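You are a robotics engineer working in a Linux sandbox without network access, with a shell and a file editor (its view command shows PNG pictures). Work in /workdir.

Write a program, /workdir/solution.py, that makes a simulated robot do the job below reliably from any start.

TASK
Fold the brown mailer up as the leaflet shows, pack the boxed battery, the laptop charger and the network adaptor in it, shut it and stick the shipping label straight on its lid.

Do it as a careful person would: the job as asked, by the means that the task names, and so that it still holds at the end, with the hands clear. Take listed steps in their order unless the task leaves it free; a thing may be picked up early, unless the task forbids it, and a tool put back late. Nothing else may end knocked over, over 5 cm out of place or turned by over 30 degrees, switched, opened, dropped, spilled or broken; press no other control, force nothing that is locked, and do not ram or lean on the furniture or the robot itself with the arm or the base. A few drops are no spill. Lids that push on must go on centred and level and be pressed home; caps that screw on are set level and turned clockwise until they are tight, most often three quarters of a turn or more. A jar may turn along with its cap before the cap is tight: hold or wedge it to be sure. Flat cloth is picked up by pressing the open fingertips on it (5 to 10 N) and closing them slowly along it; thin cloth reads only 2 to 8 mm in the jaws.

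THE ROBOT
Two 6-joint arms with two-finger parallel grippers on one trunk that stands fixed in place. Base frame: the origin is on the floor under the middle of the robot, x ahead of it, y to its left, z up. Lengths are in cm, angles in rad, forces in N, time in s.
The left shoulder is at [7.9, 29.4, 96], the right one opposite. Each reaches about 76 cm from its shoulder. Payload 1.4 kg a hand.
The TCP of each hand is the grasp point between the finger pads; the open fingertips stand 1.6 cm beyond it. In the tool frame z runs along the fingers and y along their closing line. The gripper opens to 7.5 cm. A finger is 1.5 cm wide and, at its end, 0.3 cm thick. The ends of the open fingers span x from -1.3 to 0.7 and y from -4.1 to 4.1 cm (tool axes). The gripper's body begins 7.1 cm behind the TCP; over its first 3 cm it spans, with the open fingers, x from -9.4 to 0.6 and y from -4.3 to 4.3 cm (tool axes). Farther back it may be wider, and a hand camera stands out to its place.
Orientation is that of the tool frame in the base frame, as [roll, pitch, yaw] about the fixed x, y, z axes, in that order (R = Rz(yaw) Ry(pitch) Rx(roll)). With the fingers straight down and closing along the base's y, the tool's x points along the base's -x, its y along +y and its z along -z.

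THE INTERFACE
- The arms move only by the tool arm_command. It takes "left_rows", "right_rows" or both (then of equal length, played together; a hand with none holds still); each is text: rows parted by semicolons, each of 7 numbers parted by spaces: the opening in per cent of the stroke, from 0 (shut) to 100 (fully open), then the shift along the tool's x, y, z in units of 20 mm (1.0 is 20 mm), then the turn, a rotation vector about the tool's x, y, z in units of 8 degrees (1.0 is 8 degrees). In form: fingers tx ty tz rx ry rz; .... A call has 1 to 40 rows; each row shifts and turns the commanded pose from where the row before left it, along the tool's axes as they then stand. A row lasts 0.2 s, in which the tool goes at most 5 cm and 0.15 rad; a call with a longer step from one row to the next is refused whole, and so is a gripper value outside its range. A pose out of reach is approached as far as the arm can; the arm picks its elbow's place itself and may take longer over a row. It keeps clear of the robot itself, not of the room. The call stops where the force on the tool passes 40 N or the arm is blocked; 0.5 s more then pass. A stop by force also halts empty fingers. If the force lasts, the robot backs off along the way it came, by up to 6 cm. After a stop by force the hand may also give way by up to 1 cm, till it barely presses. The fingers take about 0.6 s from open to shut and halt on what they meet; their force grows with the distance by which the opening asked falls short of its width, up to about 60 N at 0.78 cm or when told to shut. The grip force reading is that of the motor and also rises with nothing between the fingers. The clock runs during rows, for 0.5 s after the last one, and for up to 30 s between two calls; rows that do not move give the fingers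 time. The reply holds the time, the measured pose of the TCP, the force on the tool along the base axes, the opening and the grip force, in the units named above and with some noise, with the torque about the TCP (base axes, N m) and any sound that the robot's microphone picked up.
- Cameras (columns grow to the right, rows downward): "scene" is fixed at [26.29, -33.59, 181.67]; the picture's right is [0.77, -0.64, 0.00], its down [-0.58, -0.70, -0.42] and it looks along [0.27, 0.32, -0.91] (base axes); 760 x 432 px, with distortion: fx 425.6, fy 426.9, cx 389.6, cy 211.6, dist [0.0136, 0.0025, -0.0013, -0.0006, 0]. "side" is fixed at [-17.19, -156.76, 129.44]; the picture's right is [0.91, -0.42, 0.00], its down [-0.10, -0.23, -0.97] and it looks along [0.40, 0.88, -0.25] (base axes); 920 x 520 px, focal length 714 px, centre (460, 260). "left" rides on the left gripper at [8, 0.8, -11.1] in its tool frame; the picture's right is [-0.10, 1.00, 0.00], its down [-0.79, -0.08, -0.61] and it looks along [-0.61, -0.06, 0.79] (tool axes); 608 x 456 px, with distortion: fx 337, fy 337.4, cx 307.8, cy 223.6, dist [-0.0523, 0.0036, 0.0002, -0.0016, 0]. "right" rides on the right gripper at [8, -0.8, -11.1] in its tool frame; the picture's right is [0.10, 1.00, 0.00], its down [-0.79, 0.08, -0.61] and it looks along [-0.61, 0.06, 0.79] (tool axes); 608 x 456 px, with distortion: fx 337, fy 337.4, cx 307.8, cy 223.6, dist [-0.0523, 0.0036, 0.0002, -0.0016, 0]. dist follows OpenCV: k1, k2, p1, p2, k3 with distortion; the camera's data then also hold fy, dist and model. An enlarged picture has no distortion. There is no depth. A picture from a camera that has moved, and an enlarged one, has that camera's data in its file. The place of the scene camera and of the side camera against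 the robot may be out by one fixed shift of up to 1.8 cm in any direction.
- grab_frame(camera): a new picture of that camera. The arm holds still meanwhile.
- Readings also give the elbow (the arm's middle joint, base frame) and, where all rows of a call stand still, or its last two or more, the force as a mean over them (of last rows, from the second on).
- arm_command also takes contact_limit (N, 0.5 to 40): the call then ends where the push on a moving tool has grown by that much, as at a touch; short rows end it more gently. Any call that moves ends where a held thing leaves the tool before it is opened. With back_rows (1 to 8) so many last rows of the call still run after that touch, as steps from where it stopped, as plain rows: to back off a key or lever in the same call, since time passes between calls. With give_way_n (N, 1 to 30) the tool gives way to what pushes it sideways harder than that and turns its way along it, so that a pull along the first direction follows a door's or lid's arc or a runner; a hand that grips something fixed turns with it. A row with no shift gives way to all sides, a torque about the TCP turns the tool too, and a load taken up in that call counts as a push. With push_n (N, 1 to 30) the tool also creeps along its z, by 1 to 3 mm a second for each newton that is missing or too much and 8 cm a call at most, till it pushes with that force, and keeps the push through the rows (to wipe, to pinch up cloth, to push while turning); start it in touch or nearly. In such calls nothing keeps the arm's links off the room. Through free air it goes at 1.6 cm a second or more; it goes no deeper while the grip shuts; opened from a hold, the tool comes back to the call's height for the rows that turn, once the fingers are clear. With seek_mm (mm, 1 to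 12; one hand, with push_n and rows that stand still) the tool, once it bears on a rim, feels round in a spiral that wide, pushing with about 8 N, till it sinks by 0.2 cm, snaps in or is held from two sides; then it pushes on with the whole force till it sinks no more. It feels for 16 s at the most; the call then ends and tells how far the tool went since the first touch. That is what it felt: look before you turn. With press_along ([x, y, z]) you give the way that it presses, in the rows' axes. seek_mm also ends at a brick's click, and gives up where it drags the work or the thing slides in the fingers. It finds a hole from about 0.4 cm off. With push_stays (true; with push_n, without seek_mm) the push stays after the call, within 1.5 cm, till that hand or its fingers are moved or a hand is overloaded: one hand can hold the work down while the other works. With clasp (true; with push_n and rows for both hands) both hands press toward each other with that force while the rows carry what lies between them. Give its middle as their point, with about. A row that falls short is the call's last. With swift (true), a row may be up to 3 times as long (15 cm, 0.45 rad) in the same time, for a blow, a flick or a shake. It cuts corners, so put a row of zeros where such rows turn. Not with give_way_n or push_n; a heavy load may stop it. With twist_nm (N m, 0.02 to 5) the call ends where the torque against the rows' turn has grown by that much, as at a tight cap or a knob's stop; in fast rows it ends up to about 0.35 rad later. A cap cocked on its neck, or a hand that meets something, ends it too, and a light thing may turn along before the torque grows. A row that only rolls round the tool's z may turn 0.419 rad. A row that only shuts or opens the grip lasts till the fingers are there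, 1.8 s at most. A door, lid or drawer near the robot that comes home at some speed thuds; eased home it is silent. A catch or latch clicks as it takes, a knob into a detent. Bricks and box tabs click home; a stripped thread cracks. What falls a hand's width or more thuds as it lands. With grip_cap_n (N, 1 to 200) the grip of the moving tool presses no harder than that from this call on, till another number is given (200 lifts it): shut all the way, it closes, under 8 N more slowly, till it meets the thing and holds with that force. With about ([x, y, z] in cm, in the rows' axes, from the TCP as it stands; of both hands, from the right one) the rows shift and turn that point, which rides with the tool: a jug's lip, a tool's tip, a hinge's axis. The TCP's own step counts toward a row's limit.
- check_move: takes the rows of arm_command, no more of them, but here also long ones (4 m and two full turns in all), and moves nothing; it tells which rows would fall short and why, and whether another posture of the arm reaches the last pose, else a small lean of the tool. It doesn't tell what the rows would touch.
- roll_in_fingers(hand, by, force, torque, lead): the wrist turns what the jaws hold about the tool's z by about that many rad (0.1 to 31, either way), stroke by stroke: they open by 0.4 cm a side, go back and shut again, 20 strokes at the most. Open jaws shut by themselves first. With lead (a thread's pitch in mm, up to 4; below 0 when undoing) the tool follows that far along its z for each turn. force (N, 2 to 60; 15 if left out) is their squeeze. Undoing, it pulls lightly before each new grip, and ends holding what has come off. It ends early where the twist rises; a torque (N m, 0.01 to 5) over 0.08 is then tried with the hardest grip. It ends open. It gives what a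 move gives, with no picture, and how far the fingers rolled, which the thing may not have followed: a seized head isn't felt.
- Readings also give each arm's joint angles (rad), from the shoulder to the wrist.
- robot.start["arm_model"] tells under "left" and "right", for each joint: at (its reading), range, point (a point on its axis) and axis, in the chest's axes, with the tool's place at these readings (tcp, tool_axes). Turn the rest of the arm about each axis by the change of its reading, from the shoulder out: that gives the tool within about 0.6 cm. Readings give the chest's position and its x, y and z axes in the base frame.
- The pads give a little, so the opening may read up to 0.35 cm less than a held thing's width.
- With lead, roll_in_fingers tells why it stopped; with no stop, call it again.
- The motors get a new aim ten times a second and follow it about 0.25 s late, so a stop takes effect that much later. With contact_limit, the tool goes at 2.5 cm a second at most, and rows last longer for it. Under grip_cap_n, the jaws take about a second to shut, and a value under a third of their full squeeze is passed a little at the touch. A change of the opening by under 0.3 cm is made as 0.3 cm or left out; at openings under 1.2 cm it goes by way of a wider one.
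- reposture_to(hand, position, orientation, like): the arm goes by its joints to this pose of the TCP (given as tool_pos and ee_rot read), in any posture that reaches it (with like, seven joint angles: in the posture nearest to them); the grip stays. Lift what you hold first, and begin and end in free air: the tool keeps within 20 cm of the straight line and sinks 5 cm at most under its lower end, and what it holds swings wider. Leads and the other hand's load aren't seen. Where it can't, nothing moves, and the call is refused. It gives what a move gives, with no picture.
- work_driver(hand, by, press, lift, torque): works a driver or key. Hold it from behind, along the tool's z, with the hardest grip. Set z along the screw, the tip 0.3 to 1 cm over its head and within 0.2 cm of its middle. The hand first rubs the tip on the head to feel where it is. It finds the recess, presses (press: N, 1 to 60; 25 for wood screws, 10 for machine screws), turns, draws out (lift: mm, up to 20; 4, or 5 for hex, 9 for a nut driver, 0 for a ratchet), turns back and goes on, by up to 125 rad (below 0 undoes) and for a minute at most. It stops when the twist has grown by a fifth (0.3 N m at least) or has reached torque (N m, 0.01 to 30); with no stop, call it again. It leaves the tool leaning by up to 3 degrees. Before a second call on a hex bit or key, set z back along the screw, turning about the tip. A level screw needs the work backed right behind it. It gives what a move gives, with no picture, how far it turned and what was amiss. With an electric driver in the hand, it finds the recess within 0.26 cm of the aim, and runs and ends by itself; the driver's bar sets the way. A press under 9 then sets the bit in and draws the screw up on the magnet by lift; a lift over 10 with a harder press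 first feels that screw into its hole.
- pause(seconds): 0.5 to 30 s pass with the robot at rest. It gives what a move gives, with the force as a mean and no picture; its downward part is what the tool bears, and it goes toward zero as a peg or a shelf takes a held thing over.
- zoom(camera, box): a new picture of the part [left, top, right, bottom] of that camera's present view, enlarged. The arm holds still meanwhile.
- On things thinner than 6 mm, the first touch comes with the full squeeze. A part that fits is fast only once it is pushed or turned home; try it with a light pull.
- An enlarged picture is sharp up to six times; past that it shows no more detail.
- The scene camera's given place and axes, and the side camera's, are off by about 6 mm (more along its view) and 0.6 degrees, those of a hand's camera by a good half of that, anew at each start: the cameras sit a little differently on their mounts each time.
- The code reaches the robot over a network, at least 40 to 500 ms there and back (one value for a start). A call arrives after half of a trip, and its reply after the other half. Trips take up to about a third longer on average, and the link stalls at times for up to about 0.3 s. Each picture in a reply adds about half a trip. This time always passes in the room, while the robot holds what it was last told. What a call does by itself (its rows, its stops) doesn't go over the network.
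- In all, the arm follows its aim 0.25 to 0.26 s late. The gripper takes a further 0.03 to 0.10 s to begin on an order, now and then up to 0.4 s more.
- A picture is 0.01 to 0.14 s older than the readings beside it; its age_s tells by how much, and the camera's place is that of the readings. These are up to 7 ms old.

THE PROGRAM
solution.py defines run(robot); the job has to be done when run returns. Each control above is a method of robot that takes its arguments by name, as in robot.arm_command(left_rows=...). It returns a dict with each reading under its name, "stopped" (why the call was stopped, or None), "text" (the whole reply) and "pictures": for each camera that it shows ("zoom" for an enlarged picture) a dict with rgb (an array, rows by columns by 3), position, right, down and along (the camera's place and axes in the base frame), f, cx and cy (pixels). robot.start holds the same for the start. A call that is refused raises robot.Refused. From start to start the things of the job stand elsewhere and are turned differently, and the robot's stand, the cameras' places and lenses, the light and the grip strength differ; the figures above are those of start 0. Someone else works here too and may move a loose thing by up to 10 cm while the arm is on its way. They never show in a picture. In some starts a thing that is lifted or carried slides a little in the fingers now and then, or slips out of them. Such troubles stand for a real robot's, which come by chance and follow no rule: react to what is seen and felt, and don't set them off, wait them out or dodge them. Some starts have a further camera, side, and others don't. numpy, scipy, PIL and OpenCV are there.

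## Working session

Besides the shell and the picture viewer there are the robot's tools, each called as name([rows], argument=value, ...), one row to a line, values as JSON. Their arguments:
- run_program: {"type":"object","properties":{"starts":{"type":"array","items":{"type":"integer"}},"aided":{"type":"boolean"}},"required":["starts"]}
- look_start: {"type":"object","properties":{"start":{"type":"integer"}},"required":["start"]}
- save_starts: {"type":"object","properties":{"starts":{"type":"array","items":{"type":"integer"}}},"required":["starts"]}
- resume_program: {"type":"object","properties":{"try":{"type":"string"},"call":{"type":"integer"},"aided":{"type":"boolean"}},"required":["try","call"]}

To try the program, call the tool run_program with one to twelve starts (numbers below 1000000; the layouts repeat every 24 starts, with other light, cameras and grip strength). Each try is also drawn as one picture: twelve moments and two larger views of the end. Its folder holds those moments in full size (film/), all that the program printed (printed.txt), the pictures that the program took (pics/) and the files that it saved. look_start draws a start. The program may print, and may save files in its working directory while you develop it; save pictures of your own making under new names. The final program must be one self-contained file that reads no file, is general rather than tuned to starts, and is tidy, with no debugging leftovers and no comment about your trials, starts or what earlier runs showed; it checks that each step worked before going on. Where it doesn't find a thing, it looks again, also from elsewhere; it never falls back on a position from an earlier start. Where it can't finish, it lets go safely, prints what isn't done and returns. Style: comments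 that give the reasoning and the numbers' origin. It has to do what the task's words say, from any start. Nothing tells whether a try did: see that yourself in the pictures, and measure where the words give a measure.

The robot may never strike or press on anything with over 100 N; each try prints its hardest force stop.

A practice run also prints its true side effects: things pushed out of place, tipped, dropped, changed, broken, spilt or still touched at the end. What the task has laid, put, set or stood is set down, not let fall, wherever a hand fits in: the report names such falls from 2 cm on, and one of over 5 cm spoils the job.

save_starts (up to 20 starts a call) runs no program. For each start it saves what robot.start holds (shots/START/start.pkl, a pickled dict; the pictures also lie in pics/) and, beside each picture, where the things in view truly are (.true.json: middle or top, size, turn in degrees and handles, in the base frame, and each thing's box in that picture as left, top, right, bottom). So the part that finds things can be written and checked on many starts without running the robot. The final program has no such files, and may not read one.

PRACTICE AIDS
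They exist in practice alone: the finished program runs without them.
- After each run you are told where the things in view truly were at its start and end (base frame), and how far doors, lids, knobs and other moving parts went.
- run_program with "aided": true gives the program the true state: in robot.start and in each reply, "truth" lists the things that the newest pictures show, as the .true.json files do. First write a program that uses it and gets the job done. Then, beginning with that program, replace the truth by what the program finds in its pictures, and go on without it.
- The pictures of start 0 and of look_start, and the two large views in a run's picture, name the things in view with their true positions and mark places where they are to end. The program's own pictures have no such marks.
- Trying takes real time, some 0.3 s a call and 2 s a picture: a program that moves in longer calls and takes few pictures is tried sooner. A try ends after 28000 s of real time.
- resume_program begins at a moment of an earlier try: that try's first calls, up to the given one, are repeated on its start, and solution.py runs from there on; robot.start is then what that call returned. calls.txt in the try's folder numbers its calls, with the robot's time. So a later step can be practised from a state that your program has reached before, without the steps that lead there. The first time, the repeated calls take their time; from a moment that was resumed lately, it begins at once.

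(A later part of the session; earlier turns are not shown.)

run_program(starts=[137,131,159,138,143,146,164,133], aided=true)

```text
start 137: the program ran to its end; ended at 257 s after 143 calls; force stops 0; side effects: none; picture: runs/177_start137/film.png
truly, at the start (base frame, cm): brown mailer middle [46.3, 11.0, 74.1], turned -131.0 degrees; boxed battery middle [56.3, 42.3, 74.8], turned -80.0 degrees; brown mailer inside top [46.6, 10.7, 74.3], turned -131.0 degrees; laptop charger middle [40.1, 38.3, 75.1], turned 157.0 degrees; network adaptor middle [35.0, -16.1, 74.8], turned -124.0 degrees; shipping label middle [44.5, -29.2, 81.5], turned -65.0 degrees; brown mailer right inner wall middle [32.0, -5.5, 74.1], turned to 0.0 degrees (shut 90.0, open 0.0); brown mailer right wall top middle [34.5, -2.6, 74.1], turned to 0.0 degrees (shut 90.0, open 0.0); brown mailer right outer wall middle [37.1, 0.4, 74.1], turned to -0.0 degrees (shut 90.0, open 0.0); brown mailer right back ear middle [44.7, -3.7, 74.1], turned to 0.0 degrees (shut 90.0, open 0.0); brown mailer front wall middle [39.9, 16.6, 74.1], turned to -0.0 degrees (shut 90.0, open 0.0); brown mailer right front ear middle [32.0, 7.3, 74.1], turned to -0.0 degrees (shut 90.0, open 0.0); brown mailer left front ear middle [48.0, 25.6, 74.1], turned to -0.0 degrees (shut 90.0, open 0.0); brown mailer right lid wing middle [51.2, -9.0, 74.1], turned to 0.0 degrees (shut 90.0, open 0.0); label feeder middle [48.6, -27.3, 77.7], turned -65.0 degrees; brown mailer left outer wall middle [55.5, 21.5, 74.1], turned to -0.0 degrees (shut 90.0, open 0.0)
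truly, at the end (base frame, cm): brown mailer middle [41.5, 6.3, 74.2], turned -96.0 degrees; boxed battery middle [40.5, 58.4, 74.8], turned -179.0 degrees; brown mailer inside top [41.9, 6.3, 74.3], turned -96.0 degrees; laptop charger middle [38.9, 46.4, 75.1], turned -135.0 degrees; network adaptor middle [32.7, -33.1, 74.8], turned -90.0 degrees; shipping label middle [44.5, -29.2, 81.5], turned -65.0 degrees; brown mailer left front ear middle [34.4, 19.3, 74.2], turned to -0.0 degrees (shut 90.0, open 0.0); brown mailer left inner wall middle [43.8, 28.1, 74.2], turned to 0.0 degrees (shut 90.0, open 0.0); label feeder middle [48.6, -27.3, 77.7], turned -65.0 degrees; brown mailer left wall top middle [43.4, 24.2, 74.2], turned to 0.0 degrees (shut 90.0, open 0.0); brown mailer left outer wall middle [43.0, 20.3, 74.2], turned to 0.0 degrees (shut 90.0, open 0.0); brown mailer right inner wall middle [39.2, -15.4, 74.2], turned to 0.0 degrees (shut 90.0, open 0.0); brown mailer right wall top middle [39.6, -11.5, 74.2], turned to 0.0 degrees (shut 90.0, open 0.0); brown mailer front wall middle [33.0, 7.2, 74.2], turned to 0.0 degrees (shut 90.0, open 0.0); brown mailer right outer wall middle [40.0, -7.6, 74.2], turned to 0.0 degrees (shut 90.0, open 0.0); brown mailer right front ear middle [31.9, -4.9, 74.2], turned to 0.0 degrees (shut 90.0, open 0.0)
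truly, parts that move: brown mailer right inner wall turns from 90 (shut) to 0 (open) degrees: 0 at the start, 0 to 0 on the way, 0 at the end; brown mailer right wall top turns from 90 (shut) to 0 (open) degrees: 0 at the start, 0 to 0 on the way, 0 at the end; brown mailer right outer wall turns from 90 (shut) to 0 (open) degrees: -0 at the start, -0 to 0.2 on the way, 0 at the end; brown mailer right back ear turns from 90 (shut) to 0 (open) degrees: 0 at the start, 0 to 0 on the way, 0 at the end; brown mailer front wall turns from 90 (shut) to 0 (open) degrees: -0 at the start, -0 to -0 on the way, 0 at the end; brown mailer right front ear turns from 90 (shut) to 0 (open) degrees: -0 at the start, -0 to -0 on the way, 0 at the end; brown mailer left front ear turns from 90 (shut) to 0 (open) degrees: -0 at the start, -0 to 0.1 on the way, -0 at the end; brown mailer right lid wing turns from 90 (shut) to 0 (open) degrees: 0 at the start, 0 to 0 on the way, 0 at the end

start 131: the program ran to its end; ended at 189 s after 97 calls; force stops 0; side effects: none; picture: runs/177_start131/film.png
truly, at the start (base frame, cm): brown mailer middle [40.3, -12.5, 74.1], turned 32.0 degrees; boxed battery middle [54.7, 27.2, 74.8], turned 155.0 degrees; brown mailer inside top [40.1, -12.2, 74.3], turned 32.0 degrees; laptop charger middle [30.5, 31.7, 75.1], turned -147.0 degrees; network adaptor middle [26.5, -31.5, 74.8], turned 41.0 degrees; shipping label middle [43.4, -39.2, 81.5], turned -81.0 degrees; brown mailer left outer wall middle [28.4, -19.9, 74.1], turned to -0.0 degrees (shut 90.0, open 0.0); brown mailer left front ear middle [34.4, -26.0, 74.1], turned to -0.0 degrees (shut 90.0, open 0.0); brown mailer front wall middle [44.8, -19.7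, 74.1], turned to -0.0 degrees (shut 90.0, open 0.0); brown mailer left wall top middle [25.0, -22.0, 74.1], turned to -0.0 degrees (shut 90.0, open 0.0); brown mailer left back ear middle [25.6, -11.8, 74.1], turned to 0.0 degrees (shut 90.0, open 0.0); brown mailer back wall middle [35.8, -5.2, 74.1], turned to -0.0 degrees (shut 90.0, open 0.0); brown mailer left inner wall middle [21.7, -24.0, 74.1], turned to -0.0 degrees (shut 90.0, open 0.0); brown mailer tuck flap middle [27.1, 8.7, 74.1], turned to -0.0 degrees (shut 90.0, open 0.0); brown mailer lid middle [31.4, 1.9, 74.1], turned to -0.0 degrees (shut 90.0, open 0.0); brown mailer left lid wing middle [21.3, -4.5, 74.1], turned to 0.0 degrees (shut 90.0, open 0.0)
truly, at the end (base frame, cm): brown mailer middle [41.4, 0.0, 74.2], turned -95.0 degrees; boxed battery middle [54.7, 27.2, 74.8], turned 155.0 degrees; brown mailer inside top [41.8, -0.1, 74.3], turned -95.0 degrees; laptop charger middle [30.5, 31.7, 75.1], turned -147.0 degrees; network adaptor middle [26.5, -31.5, 74.8], turned 41.0 degrees; shipping label middle [43.4, -39.2, 81.5], turned -81.0 degrees; label feeder middle [47.8, -38.4, 77.7], turned -81.0 degrees; brown mailer right inner wall middle [39.5, -21.8, 74.2], turned to 0.0 degrees (shut 90.0, open 0.0); brown mailer left inner wall middle [43.3, 21.8, 74.2], turned to 0.1 degrees (shut 90.0, open 0.0); brown mailer right wall top middle [39.9, -17.9, 74.2], turned to 0.0 degrees (shut 90.0, open 0.0); brown mailer left wall top middle [42.9, 17.9, 74.2], turned to 0.0 degrees (shut 90.0, open 0.0); brown mailer left front ear middle [34.1, 12.8, 74.2], turned to 0.0 degrees (shut 90.0, open 0.0); brown mailer right front ear middle [32.0, -11.4, 74.2], turned to -0.0 degrees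 (shut 90.0, open 0.0); brown mailer right outer wall middle [40.2, -14.0, 74.2], turned to 0.0 degrees (shut 90.0, open 0.0); brown mailer left outer wall middle [42.6, 13.9, 74.2], turned to -0.0 degrees (shut 90.0, open 0.0); brown mailer right back ear middle [48.7, -12.8, 74.2], turned to 0.0 degrees (shut 90.0, open 0.0)
truly, parts that move: brown mailer left outer wall turns from 90 (shut) to 0 (open) degrees: -0 at the start, -0 to 0.5 on the way, -0 at the end; brown mailer left front ear turns from 90 (shut) to 0 (open) degrees: -0 at the start, -0 to -0 on the way, 0 at the end; brown mailer front wall turns from 90 (shut) to 0 (open) degrees: -0 at the start, -0 to -0 on the way, 0 at the end; brown mailer left wall top turns from 90 (shut) to 0 (open) degrees: -0 at the start, -0 to 0.3 on the way, 0 at the end; brown mailer left back ear turns from 90 (shut) to 0 (open) degrees: 0 at the start, -0.1 to 0.1 on the way, 0.1 at the end; brown mailer back wall turns from 90 (shut) to 0 (open) degrees: -0 at the start, -0 to -0 on the way, 0 at the end; brown mailer left inner wall turns from 90 (shut) to 0 (open) degrees: -0 at the start, -0 to 0.2 on the way, 0.1 at the end; brown mailer tuck flap turns from 90 (shut) to 0 (open) degrees: -0 at the start, -0 to -0 on the way, 0 at the end

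start 159: the program ran to its end; ended at 356 s after 186 calls; force stops 0; side effects: none; picture: runs/177_start159/film.png
truly, at the start (base frame, cm): brown mailer middle [50.8, 15.6, 74.1], turned 54.0 degrees; boxed battery middle [54.6, 45.9, 74.8], turned 23.0 degrees; brown mailer inside top [50.4, 15.8, 74.3], turned 54.0 degrees; laptop charger middle [36.5, 45.6, 75.1], turned -72.0 degrees; network adaptor middle [31.9, -27.8, 74.8], turned 62.0 degrees; shipping label middle [45.5, -30.5, 81.5], turned -97.0 degrees; brown mailer lid middle [37.0, 25.5, 74.1], turned to -0.0 degrees (shut 90.0, open 0.0); brown mailer tuck flap middle [30.4, 30.1, 74.1], turned to -0.0 degrees (shut 90.0, open 0.0); brown mailer left lid wing middle [30.2, 15.7, 74.1], turned to 0.0 degrees (shut 90.0, open 0.0); brown mailer back wall middle [43.8, 20.6, 74.1], turned to -0.0 degrees (shut 90.0, open 0.0); brown mailer left back ear middle [36.9, 10.6, 74.1], turned to 0.0 degrees (shut 90.0, open 0.0); brown mailer right lid wing middle [44.0, 35.0, 74.1], turned to 0.0 degrees (shut 90.0, open 0.0); brown mailer left inner wall middle [38.0, -2.2, 74.1], turned to 0.0 degrees (shut 90.0, open 0.0); brown mailer left wall top middle [40.3, 1.0, 74.1], turned to 0.0 degrees (shut 90.0, open 0.0); brown mailer right back ear middle [51.0, 30.4, 74.1], turned to 0.0 degrees (shut 90.0, open 0.0); brown mailer left outer wall middle [42.6, 4.2, 74.1], turned to -0.0 degrees (shut 90.0, open 0.0)
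truly, at the end (base frame, cm): brown mailer middle [41.5, 5.1, 74.2], turned -96.0 degrees; boxed battery middle [56.5, 54.7, 74.8], turned 24.0 degrees; brown mailer inside top [41.9, 5.0, 74.3], turned -96.0 degrees; laptop charger middle [36.4, 45.9, 75.1], turned -1.0 degrees; network adaptor middle [31.9, -27.8, 74.8], turned 62.0 degrees; shipping label middle [45.5, -30.5, 81.5], turned -97.0 degrees; brown mailer left inner wall middle [43.8, 26.8, 74.2], turned to 0.1 degrees (shut 90.0, open 0.0); brown mailer left front ear middle [34.4, 18.1, 74.2], turned to 0.6 degrees (shut 90.0, open 0.0); label feeder middle [50.0, -31.0, 77.7], turned -97.0 degrees; brown mailer left wall top middle [43.4, 23.0, 74.2], turned to 0.2 degrees (shut 90.0, open 0.0); brown mailer right inner wall middle [39.2, -16.7, 74.2], turned to 0.3 degrees (shut 90.0, open 0.0); brown mailer left outer wall middle [43.0, 19.0, 74.2], turned to 0.0 degrees (shut 90.0, open 0.0); brown mailer right wall top middle [39.6, -12.8, 74.2], turned to 0.3 degrees (shut 90.0, open 0.0); brown mailer right front ear middle [31.8, -6.1, 74.2], turned to 0.0 degrees (shut 90.0, open 0.0); brown mailer right outer wall middle [40.0, -8.8, 74.2], turned to 0.0 degrees (shut 90.0, open 0.0); brown mailer front wall middle [33.0, 6.0, 74.2], turned to 0.0 degrees (shut 90.0, open 0.0)
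truly, parts that move: brown mailer lid turns from 90 (shut) to 0 (open) degrees: -0 at the start, -0 to -0 on the way, -0 at the end; brown mailer tuck flap turns from 90 (shut) to 0 (open) degrees: -0 at the start, -0 to -0 on the way, 0 at the end; brown mailer left lid wing turns from 90 (shut) to 0 (open) degrees: 0 at the start, 0 to 0.1 on the way, 0 at the end; brown mailer back wall turns from 90 (shut) to 0 (open) degrees: -0 at the start, -0.1 to -0 on the way, 0 at the end; brown mailer left back ear turns from 90 (shut) to 0 (open) degrees: 0 at the start, 0 to 1.2 on the way, 1.1 at the end; brown mailer right lid wing turns from 90 (shut) to 0 (open) degrees: 0 at the start, 0 to 0.3 on the way, 0.3 at the end; brown mailer left inner wall turns from 90 (shut) to 0 (open) degrees: 0 at the start, 0 to 0.2 on the way, 0.1 at the end; brown mailer left wall top turns from 90 (shut) to 0 (open) degrees: 0 at the start, 0 to 0.4 on the way, 0.2 at the end

start 138: the program ran to its end; ended at 313 s after 152 calls; force stops 0; side effects: none; picture: runs/177_start138/film.png
truly, at the start (base frame, cm): brown mailer middle [46.4, -21.0, 74.1], turned -16.0 degrees; boxed battery middle [40.9, 26.0, 74.8], turned -12.0 degrees; brown mailer inside top [46.5, -20.6, 74.3], turned -16.0 degrees; laptop charger middle [30.1, 11.0, 75.1], turned 158.0 degrees; network adaptor middle [27.8, -36.9, 74.8], turned 95.0 degrees; shipping label middle [35.1, -38.5, 81.5], turned -115.0 degrees; brown mailer left front ear middle [32.5, -25.8, 74.1], turned to -0.0 degrees (shut 90.0, open 0.0); label feeder middle [39.2, -40.4, 77.7], turned -115.0 degrees; brown mailer front wall middle [44.1, -29.2, 74.1], turned to -0.0 degrees (shut 90.0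, open 0.0); brown mailer left outer wall middle [33.0, -17.2, 74.1], turned to -0.0 degrees (shut 90.0, open 0.0); brown mailer left lid wing middle [39.6, -1.6, 74.1], turned to 0.0 degrees (shut 90.0, open 0.0); brown mailer left wall top middle [29.1, -16.1, 74.1], turned to 0.0 degrees (shut 90.0, open 0.0); brown mailer left back ear middle [37.0, -9.6, 74.1], turned to 0.0 degrees (shut 90.0, open 0.0); brown mailer left inner wall middle [25.4, -15.0, 74.1], turned to 0.0 degrees (shut 90.0, open 0.0); brown mailer back wall middle [48.8, -12.7, 74.1], turned to -0.0 degrees (shut 90.0, open 0.0); brown mailer right front ear middle [55.9, -32.3, 74.1], turned to -0.0 degrees (shut 90.0, open 0.0)
truly, at the end (base frame, cm): brown mailer middle [39.6, 0.0, 74.2], turned -101.0 degrees; boxed battery middle [34.8, 41.9, 74.8], turned 1.0 degrees; brown mailer inside top [40.0, -0.1, 74.3], turned -101.0 degrees; laptop charger middle [28.1, -51.7, 75.1], turned 136.0 degrees; network adaptor middle [27.8, -36.9, 74.8], turned 95.0 degrees; shipping label middle [35.1, -38.5, 81.5], turned -115.0 degrees; label feeder middle [39.2, -40.4, 77.7], turned -115.0 degrees; brown mailer right inner wall middle [35.4, -21.5, 74.2], turned to -0.0 degrees (shut 90.0, open 0.0); brown mailer right wall top middle [36.2, -17.7, 74.2], turned to 0.0 degrees (shut 90.0, open 0.0); brown mailer left inner wall middle [43.8, 21.5, 74.2], turned to 0.1 degrees (shut 90.0, open 0.0); brown mailer left front ear middle [33.7, 13.5, 74.2], turned to -0.0 degrees (shut 90.0, open 0.0); brown mailer left wall top middle [43.0, 17.7, 74.2], turned to 0.2 degrees (shut 90.0, open 0.0); brown mailer right outer wall middle [36.9, -13.7, 74.2], turned to 0.0 degrees (shut 90.0, open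 0.0); brown mailer right front ear middle [29.0, -10.3, 74.2], turned to 0.0 degrees (shut 90.0, open 0.0); brown mailer left outer wall middle [42.3, 13.7, 74.2], turned to -0.0 degrees (shut 90.0, open 0.0); brown mailer right back ear middle [45.5, -13.5, 74.1], turned to -0.0 degrees (shut 90.0, open 0.0)
truly, parts that move: brown mailer left front ear turns from 90 (shut) to 0 (open) degrees: -0 at the start, -0 to -0 on the way, -0 at the end; brown mailer front wall turns from 90 (shut) to 0 (open) degrees: -0 at the start, -0 to -0 on the way, 0 at the end; brown mailer left outer wall turns from 90 (shut) to 0 (open) degrees: -0 at the start, -0 to 0.1 on the way, -0 at the end; brown mailer left lid wing turns from 90 (shut) to 0 (open) degrees: 0 at the start, 0 to 0 on the way, 0 at the end; brown mailer left wall top turns from 90 (shut) to 0 (open) degrees: 0 at the start, 0 to 0.2 on the way, 0.2 at the end; brown mailer left back ear turns from 90 (shut) to 0 (open) degrees: 0 at the start, 0 to 0.3 on the way, 0.3 at the end; brown mailer left inner wall turns from 90 (shut) to 0 (open) degrees: 0 at the start, 0 to 0.1 on the way, 0.1 at the end; brown mailer back wall turns from 90 (shut) to 0 (open) degrees: -0 at the start, -0 to -0 on the way, -0 at the end

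start 143: the program ran to its end; ended at 222 s after 113 calls; force stops 0; side effects: none; picture: runs/177_start143/film.png
truly, at the start (base frame, cm): brown mailer middle [36.4, -7.2, 74.1], turned -80.0 degrees; boxed battery middle [55.2, 22.4, 74.8], turned -170.0 degrees; brown mailer inside top [36.8, -7.1, 74.3], turned -80.0 degrees; laptop charger middle [33.2, 30.5, 75.1], turned 22.0 degrees; network adaptor middle [30.6, -36.5, 74.8], turned -91.0 degrees; shipping label middle [37.4, -45.7, 81.5], turned -94.0 degrees; brown mailer left front ear middle [26.0, 3.3, 74.1], turned to -0.0 degrees (shut 90.0, open 0.0); brown mailer left outer wall middle [33.9, 6.6, 74.1], turned to -0.0 degrees (shut 90.0, open 0.0); brown mailer left wall top middle [33.2, 10.5, 74.1], turned to 0.0 degrees (shut 90.0, open 0.0); brown mailer left inner wall middle [32.5, 14.4, 74.1], turned to 0.0 degrees (shut 90.0, open 0.0); brown mailer right wall top middle [39.6, -24.9, 74.1], turned to 0.0 degrees (shut 90.0, open 0.0); brown mailer right inner wall middle [40.3, -28.7, 74.1], turned to 0.0 degrees (shut 90.0, open 0.0); brown mailer right front ear middle [30.3, -20.6, 74.1], turned to -0.0 degrees (shut 90.0, open 0.0); brown mailer right outer wall middle [38.9, -20.9, 74.1], turned to -0.0 degrees (shut 90.0, open 0.0); brown mailer front wall middle [28.0, -8.7, 74.1], turned to -0.0 degrees (shut 90.0, open 0.0); brown mailer left back ear middle [42.5, 6.3, 74.1], turned to 0.0 degrees (shut 90.0, open 0.0)
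truly, at the end (base frame, cm): brown mailer middle [42.0, 0.0, 74.2], turned -90.0 degrees; boxed battery middle [51.7, 44.0, 74.8], turned 180.0 degrees; brown mailer inside top [42.4, 0.0, 74.3], turned -90.0 degrees; laptop charger middle [33.2, 30.5, 75.1], turned 22.0 degrees; network adaptor middle [30.6, -36.5, 74.8], turned -91.0 degrees; shipping label middle [37.4, -45.7, 81.5], turned -94.0 degrees; label feeder middle [41.9, -46.0, 77.7], turned -94.0 degrees; brown mailer left inner wall middle [41.8, 21.9, 74.2], turned to 0.0 degrees (shut 90.0, open 0.0); brown mailer right inner wall middle [42.1, -21.9, 74.2], turned to 0.0 degrees (shut 90.0, open 0.0); brown mailer left wall top middle [41.8, 18.0, 74.2], turned to 0.1 degrees (shut 90.0, open 0.0); brown mailer right wall top middle [42.1, -18.0, 74.2], turned to -0.0 degrees (shut 90.0, open 0.0); brown mailer left front ear middle [33.5, 12.1, 74.2], turned to 0.1 degrees (shut 90.0, open 0.0); brown mailer right front ear middle [33.6, -12.2, 74.2], turned to 0.0 degrees (shut 90.0, open 0.0); brown mailer left outer wall middle [41.9, 14.0, 74.2], turned to 0.0 degrees (shut 90.0, open 0.0); brown mailer right outer wall middle [42.1, -14.0, 74.2], turned to 0.0 degrees (shut 90.0, open 0.0); brown mailer left back ear middle [50.3, 12.2, 74.2], turned to 0.1 degrees (shut 90.0, open 0.0)
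truly, parts that move: brown mailer left front ear turns from 90 (shut) to 0 (open) degrees: -0 at the start, -0 to 0.1 on the way, 0.1 at the end; brown mailer left outer wall turns from 90 (shut) to 0 (open) degrees: -0 at the start, -0 to -0 on the way, 0 at the end; brown mailer left wall top turns from 90 (shut) to 0 (open) degrees: 0 at the start, 0 to 0.1 on the way, 0.1 at the end; brown mailer left inner wall turns from 90 (shut) to 0 (open) degrees: 0 at the start, 0 to 0 on the way, 0 at the end; brown mailer right wall top turns from 90 (shut) to 0 (open) degrees: 0 at the start, 0 to 0 on the way, -0 at the end; brown mailer right inner wall turns from 90 (shut) to 0 (open) degrees: 0 at the start, 0 to 0 on the way, 0 at the end; brown mailer right front ear turns from 90 (shut) to 0 (open) degrees: -0 at the start, -0 to -0 on the way, 0 at the end; brown mailer right outer wall turns from 90 (shut) to 0 (open) degrees: -0 at the start, -0 to -0 on the way, 0 at the end

start 146: the program ran to its end; ended at 180 s after 98 calls; force stops 0; side effects: none; picture: runs/177_start146/film.png
truly, at the start (base frame, cm): brown mailer middle [40.6, 6.5, 74.1], turned -86.0 degrees; boxed battery middle [58.7, 35.0, 74.8], turned -123.0 degrees; brown mailer inside top [41.0, 6.5, 74.3], turned -86.0 degrees; laptop charger middle [39.9, 42.4, 75.1], turned -35.0 degrees; network adaptor middle [54.7, -20.4, 74.8], turned 161.0 degrees; shipping label middle [64.8, -32.1, 81.5], turned -76.0 degrees; brown mailer left front ear middle [31.4, 18.1, 74.1], turned to -0.0 degrees (shut 90.0, open 0.0); brown mailer left outer wall middle [39.7, 20.5, 74.1], turned to -0.0 degrees (shut 90.0, open 0.0); brown mailer left wall top middle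 [39.4, 24.4, 74.1], turned to 0.0 degrees (shut 90.0, open 0.0); brown mailer left inner wall middle [39.2, 28.3, 74.1], turned to 0.0 degrees (shut 90.0, open 0.0); brown mailer left back ear middle [48.2, 19.2, 74.1], turned to 0.0 degrees (shut 90.0, open 0.0); brown mailer front wall middle [32.1, 5.9, 74.1], turned to -0.0 degrees (shut 90.0, open 0.0); brown mailer back wall middle [49.2, 7.0, 74.1], turned to -0.0 degrees (shut 90.0, open 0.0); brown mailer left lid wing middle [56.6, 19.4, 74.1], turned to 0.0 degrees (shut 90.0, open 0.0); brown mailer right front ear middle [33.0, -6.2, 74.1], turned to -0.0 degrees (shut 90.0, open 0.0); brown mailer lid middle [57.5, 7.6, 74.1], turned to -0.0 degrees (shut 90.0, open 0.0)
truly, at the end (base frame, cm): brown mailer middle [39.8, 3.3, 74.2], turned -88.0 degrees; boxed battery middle [58.7, 35.0, 74.8], turned -123.0 degrees; brown mailer inside top [40.2, 3.3, 74.3], turned -88.0 degrees; laptop charger middle [40.0, 45.7, 75.1], turned -1.0 degrees; network adaptor middle [54.7, -20.4, 74.8], turned 161.0 degrees; shipping label middle [64.8, -32.1, 81.5], turned -76.0 degrees; brown mailer left inner wall middle [39.1, 25.1, 74.2], turned to 0.0 degrees (shut 90.0, open 0.0); brown mailer left wall top middle [39.2, 21.2, 74.2], turned to 0.0 degrees (shut 90.0, open 0.0); brown mailer left front ear middle [31.0, 15.2, 74.2], turned to 0.0 degrees (shut 90.0, open 0.0); brown mailer right inner wall middle [40.4, -18.6, 74.2], turned to 0.0 degrees (shut 90.0, open 0.0); brown mailer left outer wall middle [39.4, 17.2, 74.2], turned to 0.0 degrees (shut 90.0, open 0.0); brown mailer right wall top middle [40.3, -14.7, 74.2], turned to 0.0 degrees (shut 90.0, open 0.0); brown mailer right front ear middle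 [31.7, -9.1, 74.2], turned to 0.0 degrees (shut 90.0, open 0.0); brown mailer right outer wall middle [40.2, -10.7, 74.2], turned to 0.0 degrees (shut 90.0, open 0.0); brown mailer left back ear middle [47.8, 15.6, 74.2], turned to 0.0 degrees (shut 90.0, open 0.0); brown mailer front wall middle [31.2, 3.0, 74.1], turned to -0.0 degrees (shut 90.0, open 0.0)
truly, parts that move: brown mailer left front ear turns from 90 (shut) to 0 (open) degrees: -0 at the start, -0 to -0 on the way, 0 at the end; brown mailer left outer wall turns from 90 (shut) to 0 (open) degrees: -0 at the start, -0 to -0 on the way, 0 at the end; brown mailer left wall top turns from 90 (shut) to 0 (open) degrees: 0 at the start, 0 to 0 on the way, 0 at the end; brown mailer left inner wall turns from 90 (shut) to 0 (open) degrees: 0 at the start, 0 to 0 on the way, 0 at the end; brown mailer left back ear turns from 90 (shut) to 0 (open) degrees: 0 at the start, 0 to 0 on the way, 0 at the end; brown mailer front wall turns from 90 (shut) to 0 (open) degrees: -0 at the start, -0 to -0 on the way, -0 at the end; brown mailer back wall turns from 90 (shut) to 0 (open) degrees: -0 at the start, -0 to -0 on the way, 0 at the end; brown mailer left lid wing turns from 90 (shut) to 0 (open) degrees: 0 at the start, 0 to 0 on the way, 0 at the end

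start 164: the program ran to its end; ended at 196 s after 104 calls; force stops 0; side effects: none; picture: runs/177_start164/film.png
truly, at the start (base frame, cm): brown mailer middle [36.9, -7.4, 74.1], turned -110.0 degrees; boxed battery middle [37.4, 27.7, 74.8], turned -160.0 degrees; brown mailer inside top [37.3, -7.6, 74.3], turned -110.0 degrees; laptop charger middle [54.7, 22.6, 75.1], turned 133.0 degrees; network adaptor middle [35.6, -50.8, 74.8], turned -155.0 degrees; shipping label middle [56.0, -42.2, 81.5], turned -63.0 degrees; brown mailer right wall top middle [30.7, -24.3, 74.1], turned to 0.0 degrees (shut 90.0, open 0.0); brown mailer right outer wall middle [32.0, -20.5, 74.1], turned to -0.0 degrees (shut 90.0, open 0.0); brown mailer right inner wall middle [29.3, -27.9, 74.1], turned to 0.0 degrees (shut 90.0, open 0.0); brown mailer right back ear middle [40.6, -21.7, 74.1], turned to 0.0 degrees (shut 90.0, open 0.0); brown mailer right front ear middle [24.8, -15.9, 74.1], turned to -0.0 degrees (shut 90.0, open 0.0); brown mailer left front ear middle [33.3, 6.9, 74.1], turned to -0.0 degrees (shut 90.0, open 0.0); brown mailer front wall middle [28.9, -4.4, 74.1], turned to -0.0 degrees (shut 90.0, open 0.0); brown mailer right lid wing middle [48.5, -24.4, 74.1], turned to 0.0 degrees (shut 90.0, open 0.0); brown mailer back wall middle [45.0, -10.4, 74.1], turned to -0.0 degrees (shut 90.0, open 0.0); brown mailer left outer wall middle [41.8, 5.7, 74.1], turned to -0.0 degrees (shut 90.0, open 0.0)
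truly, at the end (base frame, cm): brown mailer middle [43.6, 0.8, 74.2], turned -101.0 degrees; boxed battery middle [38.2, 42.0, 74.8], turned -180.0 degrees; brown mailer inside top [44.0, 0.7, 74.3], turned -101.0 degrees; laptop charger middle [56.3, 41.8, 75.1], turned -180.0 degrees; network adaptor middle [35.6, -50.8, 74.8], turned -155.0 degrees; shipping label middle [56.0, -42.2, 81.5], turned -63.0 degrees; brown mailer right inner wall middle [39.4, -20.7, 74.2], turned to 0.0 degrees (shut 90.0, open 0.0); brown mailer right wall top middle [40.2, -16.9, 74.2], turned to -0.0 degrees (shut 90.0, open 0.0); brown mailer left front ear middle [37.7, 14.3, 74.2], turned to 0.5 degrees (shut 90.0, open 0.0); brown mailer left inner wall middle [47.9, 22.2, 74.2], turned to 0.1 degrees (shut 90.0, open 0.0); brown mailer right outer wall middle [40.9, -13.0, 74.2], turned to 0.0 degrees (shut 90.0, open 0.0); brown mailer right front ear middle [33.0, -9.5, 74.2], turned to 0.0 degrees (shut 90.0, open 0.0); brown mailer left wall top middle [47.1, 18.4, 74.2], turned to 0.1 degrees (shut 90.0, open 0.0); brown mailer left outer wall middle [46.3, 14.5, 74.2], turned to -0.0 degrees (shut 90.0, open 0.0); label feeder middle [60.0, -40.1, 77.7], turned -63.0 degrees; brown mailer right back ear middle [49.5, -12.8, 74.2], turned to -0.0 degrees (shut 90.0, open 0.0)
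truly, parts that move: brown mailer right wall top turns from 90 (shut) to 0 (open) degrees: 0 at the start, 0 to 0 on the way, -0 at the end; brown mailer right outer wall turns from 90 (shut) to 0 (open) degrees: -0 at the start, -0 to -0 on the way, 0 at the end; brown mailer right inner wall turns from 90 (shut) to 0 (open) degrees: 0 at the start, 0 to 0 on the way, 0 at the end; brown mailer right back ear turns from 90 (shut) to 0 (open) degrees: 0 at the start, 0 to 0 on the way, -0 at the end; brown mailer right front ear turns from 90 (shut) to 0 (open) degrees: -0 at the start, -0 to -0 on the way, 0 at the end; brown mailer left front ear turns from 90 (shut) to 0 (open) degrees: -0 at the start, -0 to 0.7 on the way, 0.5 at the end; brown mailer front wall turns from 90 (shut) to 0 (open) degrees: -0 at the start, -0 to -0 on the way, 0 at the end; brown mailer right lid wing turns from 90 (shut) to 0 (open) degrees: 0 at the start, 0 to 0 on the way, 0 at the end

start 133: the program ran to its end; ended at 179 s after 91 calls; force stops 0; side effects: none; picture: runs/177_start133/film.png
truly, at the start (base frame, cm): brown mailer middle [37.6, -9.6, 74.1], turned -78.0 degrees; boxed battery middle [50.0, 28.3, 74.8], turned 94.0 degrees; brown mailer inside top [38.0, -9.5, 74.3], turned -78.0 degrees; laptop charger middle [40.3, 39.9, 75.1], turned -1.0 degrees; network adaptor middle [54.9, -28.8, 74.8], turned 130.0 degrees; shipping label middle [54.6, -45.1, 81.5], turned -94.0 degrees; brown mailer left wall top middle [33.9, 8.0, 74.1], turned to 0.0 degrees (shut 90.0, open 0.0); brown mailer left inner wall middle [33.1, 11.8, 74.1], turned to 0.0 degrees (shut 90.0, open 0.0); brown mailer left outer wall middle [34.7, 4.1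, 74.1], turned to -0.0 degrees (shut 90.0, open 0.0); brown mailer left front ear middle [26.8, 0.6, 74.1], turned to -0.0 degrees (shut 90.0, open 0.0); brown mailer left back ear middle [43.3, 4.0, 74.1], turned to 0.0 degrees (shut 90.0, open 0.0); brown mailer left lid wing middle [51.6, 5.5, 74.1], turned to 0.0 degrees (shut 90.0, open 0.0); brown mailer front wall middle [29.2, -11.4, 74.1], turned to -0.0 degrees (shut 90.0, open 0.0); brown mailer back wall middle [45.9, -7.9, 74.1], turned to -0.0 degrees (shut 90.0, open 0.0); brown mailer lid middle [54.1, -6.1, 74.1], turned to -0.0 degrees (shut 90.0, open 0.0); brown mailer right inner wall middle [42.1, -31.0, 74.1], turned to 0.0 degrees (shut 90.0, open 0.0)
truly, at the end (base frame, cm): brown mailer middle [40.8, -3.3, 74.2], turned -96.0 degrees; boxed battery middle [55.1, 39.6, 74.8], turned 90.0 degrees; brown mailer inside top [41.2, -3.3, 74.3], turned -96.0 degrees; laptop charger middle [40.3, 39.9, 75.1], turned -1.0 degrees; network adaptor middle [54.9, -28.8, 74.8], turned 130.0 degrees; shipping label middle [54.6, -45.1, 81.5], turned -94.0 degrees; brown mailer right inner wall middle [38.6, -25.0, 74.2], turned to 0.0 degrees (shut 90.0, open 0.0); brown mailer right wall top middle [39.0, -21.2, 74.2], turned to 0.0 degrees (shut 90.0, open 0.0); brown mailer right front ear middle [31.2, -14.5, 74.2], turned to -0.0 degrees (shut 90.0, open 0.0); brown mailer right outer wall middle [39.4, -17.2, 74.2], turned to -0.0 degrees (shut 90.0, open 0.0); brown mailer left inner wall middle [43.0, 18.5, 74.2], turned to 0.0 degrees (shut 90.0, open 0.0); brown mailer left wall top middle [42.6, 14.6, 74.2], turned to 0.0 degrees (shut 90.0, open 0.0); brown mailer left front ear middle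 [33.7, 9.7, 74.2], turned to 0.0 degrees (shut 90.0, open 0.0); brown mailer right back ear middle [47.9, -16.2, 74.2], turned to 0.0 degrees (shut 90.0, open 0.0); brown mailer left outer wall middle [42.2, 10.7, 74.2], turned to 0.0 degrees (shut 90.0, open 0.0); label feeder middle [59.1, -45.4, 77.7], turned -94.0 degrees
truly, parts that move: brown mailer left wall top turns from 90 (shut) to 0 (open) degrees: 0 at the start, 0 to 0 on the way, 0 at the end; brown mailer left inner wall turns from 90 (shut) to 0 (open) degrees: 0 at the start, 0 to 0 on the way, 0 at the end; brown mailer left outer wall turns from 90 (shut) to 0 (open) degrees: -0 at the start, -0 to -0 on the way, 0 at the end; brown mailer left front ear turns from 90 (shut) to 0 (open) degrees: -0 at the start, -0 to -0 on the way, 0 at the end; brown mailer left back ear turns from 90 (shut) to 0 (open) degrees: 0 at the start, 0 to 0 on the way, 0 at the end; brown mailer left lid wing turns from 90 (shut) to 0 (open) degrees: 0 at the start, 0 to 0 on the way, 0 at the end; brown mailer front wall turns from 90 (shut) to 0 (open) degrees: -0 at the start, -0 to -0 on the way, 0 at the end; brown mailer back wall turns from 90 (shut) to 0 (open) degrees: -0 at the start, -0 to -0 on the way, -0 at the end
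```

```bash
cd /workdir; for d in runs/177_*; do echo "## $d"; sed -n '/== ready/,$p' $d/log.txt | grep -E "slide|slipped|see|poor|again|STOP|FAIL" | cut -c1-110; done; echo; grep -n -B3 -A3 "again" runs/175_start131/log.txt | cut -c1-150 | head -50
```

```text
## runs/177_start131
   slide 13 26 13.5 [array([ 9.7, 21.6]), array([-14.9,  -5.6])]
      6 slipped -0.8 [ 0.3  0.1 -0. ] [ 0.4  1.  -0.1]
      12 slipped -0.4 [-0.4  0.5 -0.1] [ 0.3  0.2 -0.1]
   again a row fell short
  see 82 
   slide 26 26 27.4 [array([-14.9,   5.6]), array([14.9, -5.6])]
      6 slipped -0.9 [ 0.1 -0.1  0. ] [-0.7  0.5 -0. ]
      13 slipped -0.7 [ 0.1 -0.1 -0.1] [-0.3  0.6 -0.1]
      19 slipped -0.4 [ 0.  -0.2 -0. ] [-0.6  0.3 -0.1]
      25 slipped -0.7 [-0.6 -0.1 -0. ] [-0.5  0.6 -0.2]
  see 96 
  poor [('left', np.float64(9.7), np.float64(21.55), np.float64(0.1), -90), ('right', np.float64(-14.9), np.fl
## runs/177_start133
   slide 10 10 10.6 [array([-14.9,   5.6]), array([14.9, -5.6])]
      4 slipped -1.0 [-0.1 -0.  -0. ] [ 0.6  0.8 -0.1]
      9 slipped -0.7 [-0.2  0.2 -0.1] [ 0.6  0.6 -0.1]
  see 90 
  poor []
## runs/177_start137
   slide 12 12 12.7 [array([-14.9,  -5.6]), array([14.9,  5.6])]
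      5 slipped -0.8 [-0.  -0.6 -0. ] [-0.1  0.2 -0.2]
      11 slipped -0.6 [-0.2 -0.7 -0. ] [-0.1 -0.1 -0.1]
  see 142 
  poor []
## runs/177_start138
   slide 26 26 27.6 [array([-14.9,   5.6]), array([14.9, -5.6])]
      6 slipped -0.9 [0.2 0.3 0. ] [-0.7  0.8  0.1]
      13 slipped -0.9 [0.3 0.  0. ] [-0.3  0.7  0.2]
      19 slipped -0.6 [-0.1  0.2 -0. ] [0.2 0.9 0.1]
      25 slipped -0.7 [-1.2  0.1 -0.1] [0.5 0.7 0.1]
  see 139 
   slide 13 13 13.8 [array([-14.9,  -5.6]), array([14.9,  5.6])]
      6 slipped -0.6 [0.3 0.1 0. ] [-0.5  0.5 -0.1]
      12 slipped -0.6 [ 0.3 -0.1 -0. ] [-1.   0.4 -0.1]
  see 151 
  poor []
## runs/177_start143
   slide 10 10 10.6 [array([-14.9,   5.6]), array([14.9, -5.6])]
      4 slipped -1.0 [-0.2  0.1 -0.1] [ 0.5  1.  -0.1]
      9 slipped -0.9 [-0.2  0.4 -0.2] [ 0.4  1.1 -0.1]
  see 102 
   slide 2 2 2.1 [array([-14.9,  -5.6]), array([14.9,  5.6])]
      1 slipped -0.4 [-0.2 -0.4 -0. ] [-0.3  0.  -0. ]
  see 112 
  poor []
## runs/177_start146
   slide 5 5 5.3 [array([-14.9,   5.6]), array([14.9, -5.6])]
      4 slipped -1.2 [-0.7 -0.8 -0.1] [ 0.5  0.  -0.1]
  see 97 
  poor []
## runs/177_start159
   again the battery has been moved
  see 106 
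   slide 19 26 20.0 [array([14.9,  5.6]), array([-14.9,  -5.6])]
      6 slipped -0.9 [-0.4 -0.2 -0.1] [0.  0.6 0. ]
      12 slipped -1.1 [-0.6  0.1 -0.1] [0.4 0.7 0. ]
      18 slipped -1.1 [-1.   0.7 -0.1] [0.5 0.  0.1]
  see 145 
   slide 25 26 12.6 [array([-11.7,  12.4]), array([14.9, -5.6])]
      6 slipped 2.1 [-1.1  0.2 -0. ] [ 0.9 -0.9 -0.2]
  see 158 moved 3.2 2.2 8.2 
   slide 22 22 8.7 [array([-14.9,   5.6]), array([14.9, -5.6])]
      5 slipped -0.2 [ 0.6  0.2 -0. ] [-0.   0.   0.2]
      11 slipped 3.5 [-3.4  1.2 -0.6] [ 0.9 -1.6  0. ]
  see 171 moved 1.7 0.7 0.3 
   slide 11 11 11.7 [array([-14.9,  -5.6]), array([14.9,  5.6])]
      5 slipped -0.6 [ 0.  -0.3  0. ] [-0.1  0.2  0. ]
      10 slipped -0.6 [-0.3 -0.1  0. ] [-0.   0.6  0.1]
  see 185 
  poor [('left', np.float64(-11.7), np.float64(12.45), np.float64(0.1), -60), ('right', np.float64(14.9), np.f
## runs/177_start164
   slide 10 10 10.6 [array([-14.9,  -5.6]), array([14.9,  5.6])]
      4 slipped -0.6 [ 0.1 -0.1  0. ] [-0.3  0.5 -0. ]
      9 slipped -0.4 [-0.1 -0.5  0. ] [-1.4 -0.3 -0.1]
  see 103 
  poor []

70-   aside charger 30.2 31.0 32
71-   pick charger 1 est -0.1 0.1 0.2 true -0.6 -0.1 1.3
72-    grip charger l [ 17.6 -16.7   0.7] lag [-0.2 -0.1  0. ] F [0. 0. 1.] w4.39
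73:   again stopped in row 3 (left hand): the held thing left the tool; the commanded pose is now the measured one
74-  see 443 
75-   place 43.4 11.3 -103 -> 40.5 0.0 -89
76-   aside charger 30.1 31.2 30
--
80-   SHORT 468 right hand out of reach, approached as far as the arm can: row 11 (row 11: the arm would meet the other arm; short by 0.4 cm and 0.017
81-   SHORT 470 right hand out of reach, approached as far as the arm can: row 1 (row 1: the arm would meet the other arm; short by 1.3 cm and 0.017 r
82-   SHORT 472 right hand out of reach, approached as far as the arm can: row 1 (row 1: the arm would meet the other arm; short by 2.7 cm and 0.0 rad
83:   again a row fell short
84-  see 492 
85-   place 43.4 11.3 -103 -> 40.5 0.0 -89
86-  see 499 
--
112-  see 607 b90 l-18
113-  see 620 f89
114-   pick battery 1 est 0.0 0.0 0.0 true -8.5 2.6 -0.4
115:   again the battery has been moved
116-  see 651 f89 b90 l-18
117-  see 652 
118-PRINT Still to do: pack the battery.
```

```bash
cd /workdir; for s in 164 149 161 138 153; do echo "## $s"; sed -n '/== ears/,/== ends/p' runs/175_start$s/log.txt | cut -c1-140 | tail -16; done; sed -n '/^def lock_end_wall/,$p' src/60_fold.py
```

```text
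## 164
  see 357 b78 lo45
    apex l [ 8.9  4.3 19.4] lag [-0.2 -0.5  0.3] F [ 0. -1.  0.] w0.00
    up l [ 9.2  0.8 13.3] lag [ 0.   0.  -0.2] F [-2.  1. -1.] w0.00
    rolled l [9.3 1.9 6.1] lag [-0.3  0.5  0.4] F [ 0.  1. -3.] w7.50
    shut l [10.   2.7  2.8] lag [-0.1 -0.2 -0.2] F [-0.  0. -1.] w0.83
    372 heard: click
    locked 28 l [10.6  1.7  1.3] lag [-0.6  0.8  1. ] F [  1.   4. -23.] w0.94
  see 385 b89 lo92
  see 398 f89
    up r [ 9.3  0.8 13.3] lag [-0.  -0.  -0.2] F [-2.  1. -1.] w0.00
    rolled r [9.4 1.6 6. ] lag [-0.4  0.8  0.5] F [-1.  2. -5.] w7.50
    408 heard: click
    shut r [9.9 2.5 2.9] lag [ 0.1 -0.  -0.3] F [-0.  2. -3.] w0.86
    locked 5 r [10.3  1.8  1.7] lag [-0.3  0.7  0.6] F [ 0.  1. -4.] w1.66
  see 423 b90 ro90
== ends n424 t948 p78 cpu46 41.5 0.1 -88 
## 149
  see 381 b78 lo45
    apex l [ 8.6  4.1 19.5] lag [ 0.1 -0.3  0.2] F [ 1. -2.  1.] w0.00
    up l [ 9.1  0.7 13.3] lag [ 0.1  0.1 -0.2] F [-2.  1. -1.] w0.00
    rolled l [9.3 1.8 6. ] lag [-0.3  0.6  0.5] F [ 0.  1. -3.] w7.48
    shut l [10.3  2.8  3.4] lag [-0.3 -0.3 -0.8] F [-2.  3. -6.] w0.86
    397 heard: click
    locked 28 l [10.5  2.   1.4] lag [-0.6  0.5  0.8] F [  1.   4. -23.] w1.59
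  see 410 b90 lo90
  see 423 f88
    up r [ 9.   0.7 13.2] lag [ 0.2  0.1 -0.1] F [-1.  0. -0.] w0.00
    rolled r [9.1 1.8 5.9] lag [-0.1  0.6  0.5] F [ 1.  0. -2.] w7.50
    shut r [9.9 2.7 3.2] lag [ 0.1 -0.2 -0.7] F [-1.  3. -4.] w0.85
    435 heard: click
    locked 5 r [10.1  2.   1.8] lag [-0.2  0.5  0.5] F [ 0.  1. -4.] w1.65
  see 448 b91 ro91
== ends n449 t1013 p96 cpu47 42.1 0.9 -88 
## 161
    up l [ 9.1  0.2 13.3] lag [ 0.1  0.6 -0.2] F [-3.  1. -2.] w0.00
    rolled l [9.2 1.4 5.9] lag [-0.2  1.   0.5] F [ 0.  1. -3.] w7.50
    shut l [10.   2.4  3.3] lag [-0.   0.1 -0.7] F [-1.  3. -6.] w0.87
    462 heard: click
    locked 28 l [10.4  1.9  1.4] lag [-0.5  0.6  0.9] F [  1.   4. -23.] w0.93
  see 475 b90 lo92
   place 40.4 -0.4 -89 -> 37.5 17.5 -96
  see 478 
  see 487 f87
    up r [ 9.2  0.5 13.1] lag [-0.   0.3 -0. ] F [-3.  1. -2.] w0.00
    rolled r [9.5 1.7 5.5] lag [-0.5  0.7  0.9] F [ 1.  0. -1.] w7.50
    496 heard: click
    shut r [10.   2.5  2.9] lag [ 0.  -0.  -0.4] F [-1.  0. -1.] w0.87
    locked 5 r [10.3  2.1  1.6] lag [-0.4  0.4  0.6] F [ 0.  1. -3.] w1.67
  see 512 ERR -0.6 0.4 -0.7 b90 ro87
== ends n513 t1253 p101 cpu56 37.8 17.7 -97 
## 138
    up l [ 9.1  0.5 13.4] lag [ 0.1  0.3 -0.3] F [-3.  2. -2.] w0.00
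    rolled l [9.5 1.8 6.1] lag [-0.5  0.6  0.4] F [-1.  2. -4.] w7.49
    shut l [10.1  2.6  3. ] lag [-0.1 -0.1 -0.5] F [-1.  1. -3.] w0.86
    477 heard: click
    locked 28 l [10.7  2.3  1.4] lag [-0.8  0.2  0.8] F [  1.   3. -22.] w0.94
  see 490 b88 lo90
   place 37.8 -5.2 -88 -> 43.5 10.0 -75
  see 493 
  see 506 f90
    up r [ 9.1  0.7 13. ] lag [0.2 0.1 0.1] F [-1. -0.  0.] w0.00
    rolled r [9.2 1.9 5.9] lag [-0.1  0.5  0.6] F [ 0.  1. -2.] w7.49
    shut r [9.7 2.7 3.1] lag [ 0.3 -0.2 -0.6] F [ 0.  1. -2.] w0.86
    518 heard: click
    locked 5 r [10.   2.   1.7] lag [-0.   0.5  0.5] F [ 0.  1. -4.] w1.66
  see 531 moved -1.0 0.9 0.5 ERR -0.5 0.6 -0.3 b90 ro85
== ends n532 t1276 p113 cpu64 44.4 10.6 -75 
## 153
    apex l [ 8.7  3.7 19.6] lag [-0.   0.1  0.2] F [ 0. -1. -0.] w0.00
    up l [ 9.2  0.8 13.1] lag [0. 0. 0.] F [-1.  0. -0.] w0.00
    rolled l [9.3 1.4 5.8] lag [-0.2  1.   0.7] F [-0.  2. -3.] w7.50
    shut l [10.2  2.4  2.8] lag [-0.2  0.1 -0.3] F [-1.  2. -3.] w0.86
    456 heard: click
    locked 28 l [10.5  1.5  1.1] lag [-0.5  1.   1.2] F [  1.   3. -22.] w0.97
  see 469 b89 lo89
  see 482 f87
    up r [ 9.3  0.5 13.3] lag [-0.1  0.3 -0.2] F [-5.  2. -2.] w0.00
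    rolled r [9.5 1.6 5.9] lag [-0.5  0.8  0.5] F [-1.  2. -5.] w7.50
    shut r [9.4 2.4 3.2] lag [ 0.6  0.1 -0.7] F [-0.  4. -5.] w1.72
    shut r [9.7 2.7 2.6] lag [ 0.2 -0.2 -0.6] F [-1.  2. -4.] w0.86
    497 heard: click
    locked 28 r [10.   1.4  0.9] lag [-0.   1.1  1.4] F [  2.   2. -20.] w0.95
  see 510 b91 ro91
== ends n511 t1080 p107 cpu55 40.9 0.9 -94 
def lock_end_wall(cell, hand, count):
    # The ear of a leaning back wall stands so high that it keeps the tab from its slot, and lifting the mailer
    # has let that wall sag. Once one end is locked, it holds the front wall and mostly the back wall too.
    first = cell.angles[hand.other.own("outer")] < 80
    pinch(hand.other, "front" if first or cell.angles["back"] > 84 else "lid", 89)
    if first and (count == 0 or cell.angles["back"] < 83):
        straighten_back(cell, hand)
    cell.arms.clicked = False
    T = astride_end_wall(90, 5.2)[0]
    # A wall that is down but not locked stays where it is by friction.
    if cell.angles[hand.own("outer")] > 80 and cell.angles[hand.own("top")] + cell.angles[hand.own("inner")] > 160:
        hand.go(T @ pose(p=-UP * 9), 40, margin=1.5)
        hand.move([T], 6)
    else:
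        roll_end_wall(cell, hand)
    # Right down, the two walls and the ears between them read 0.85 cm. Low fingers have the most leverage for that.
    for _ in range(3):
        hand.set_opening(0, 4, grip_cap_n=FULL_GRIP)
        shut = cell.arms.width(hand.side)
        say(hand, "shut")
        if not 1.1 < shut < 2.2:
            break
        hand.move([hand.aim] * 2 + [shifted(T, -0.3 * UP)] * 2, 4, (shut + 0.6) / STROKE)
    if not 0.5 < shut < 1.6 or np.linalg.norm(hand.lag()) > 2:
        raise Trouble("the end wall is not between the fingers")
    # The tab drops into its slot once the wall's top is pressed down (by the palm) and the walls are squeezed.
    hand.move([T] * 3, opening=22)
    snug = (shut + 0.06) / STROKE
    for force, opening in ((5, 22), (5, snug), (28, snug), (28, 22), (28, shut / STROKE), (28, 22),
                           (32, snug), (32, snug - 2)):
        hand.move([(T, wrench(T, -force * UP, np.array([0.3, 0, -7.0])))] * 2, opening=opening)
        if cell.arms.clicked:
            break
    say(hand, "locked %s" % force)
    hand.set_opening(22)
    hand.move([T])
    hand.set_opening(40, 2)
    cell.angles.update({hand.own(part): 90 for part in END_PARTS})
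    hand.leave(T[:3, 2] * -9)


def end_needs(side):
    return [(OTHER[side], on_front_wall(88))] + [(side, T) for T in (
        shifted(behind_end_wall(0, 0, -2)[0], X * 4), shifted(rolling(15, 0)[0], X * 4), astride_end_wall(90, 5)[0])]


def raise_end(cell, hand):
    make_room(cell, end_needs(hand.side), hand.other.side)
    fold_until(cell, "raise the %s wall" % hand.side, {hand.own("outer"): 18}, ["back"],
               lambda n: raise_end_wall(cell, hand, n))


def roll_end(cell, hand):
    def look():
        # A click vouches for the inner wall, which is hard to see.
        inspect(cell, ["back", *map(hand.own, ("outer",) if cell.arms.clicked else ("outer", "top", "inner"))])

    needs = end_needs(hand.side)
    if cell.angles[hand.other.own("outer")] < 80:
        needs += [(hand.side, T) for T in (shifted(BACK_UP.pose(60), X * 7), BACK_UP.pose(96))]
    elif cell.angles["back"] <= 84:
        needs += lid_needs(hand.other.side)
    make_room(cell, needs, hand.other.side)
    until(cell, "lock the %s wall" % hand.side, lambda: cell.arms.clicked and cell.angles[hand.own("outer")] > 80,
          lambda n: lock_end_wall(cell, hand, n), look, 6)
    cell.locked.update({hand.own(part): 90 for part in END_PARTS})
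    cell.angles.update(cell.locked)
```

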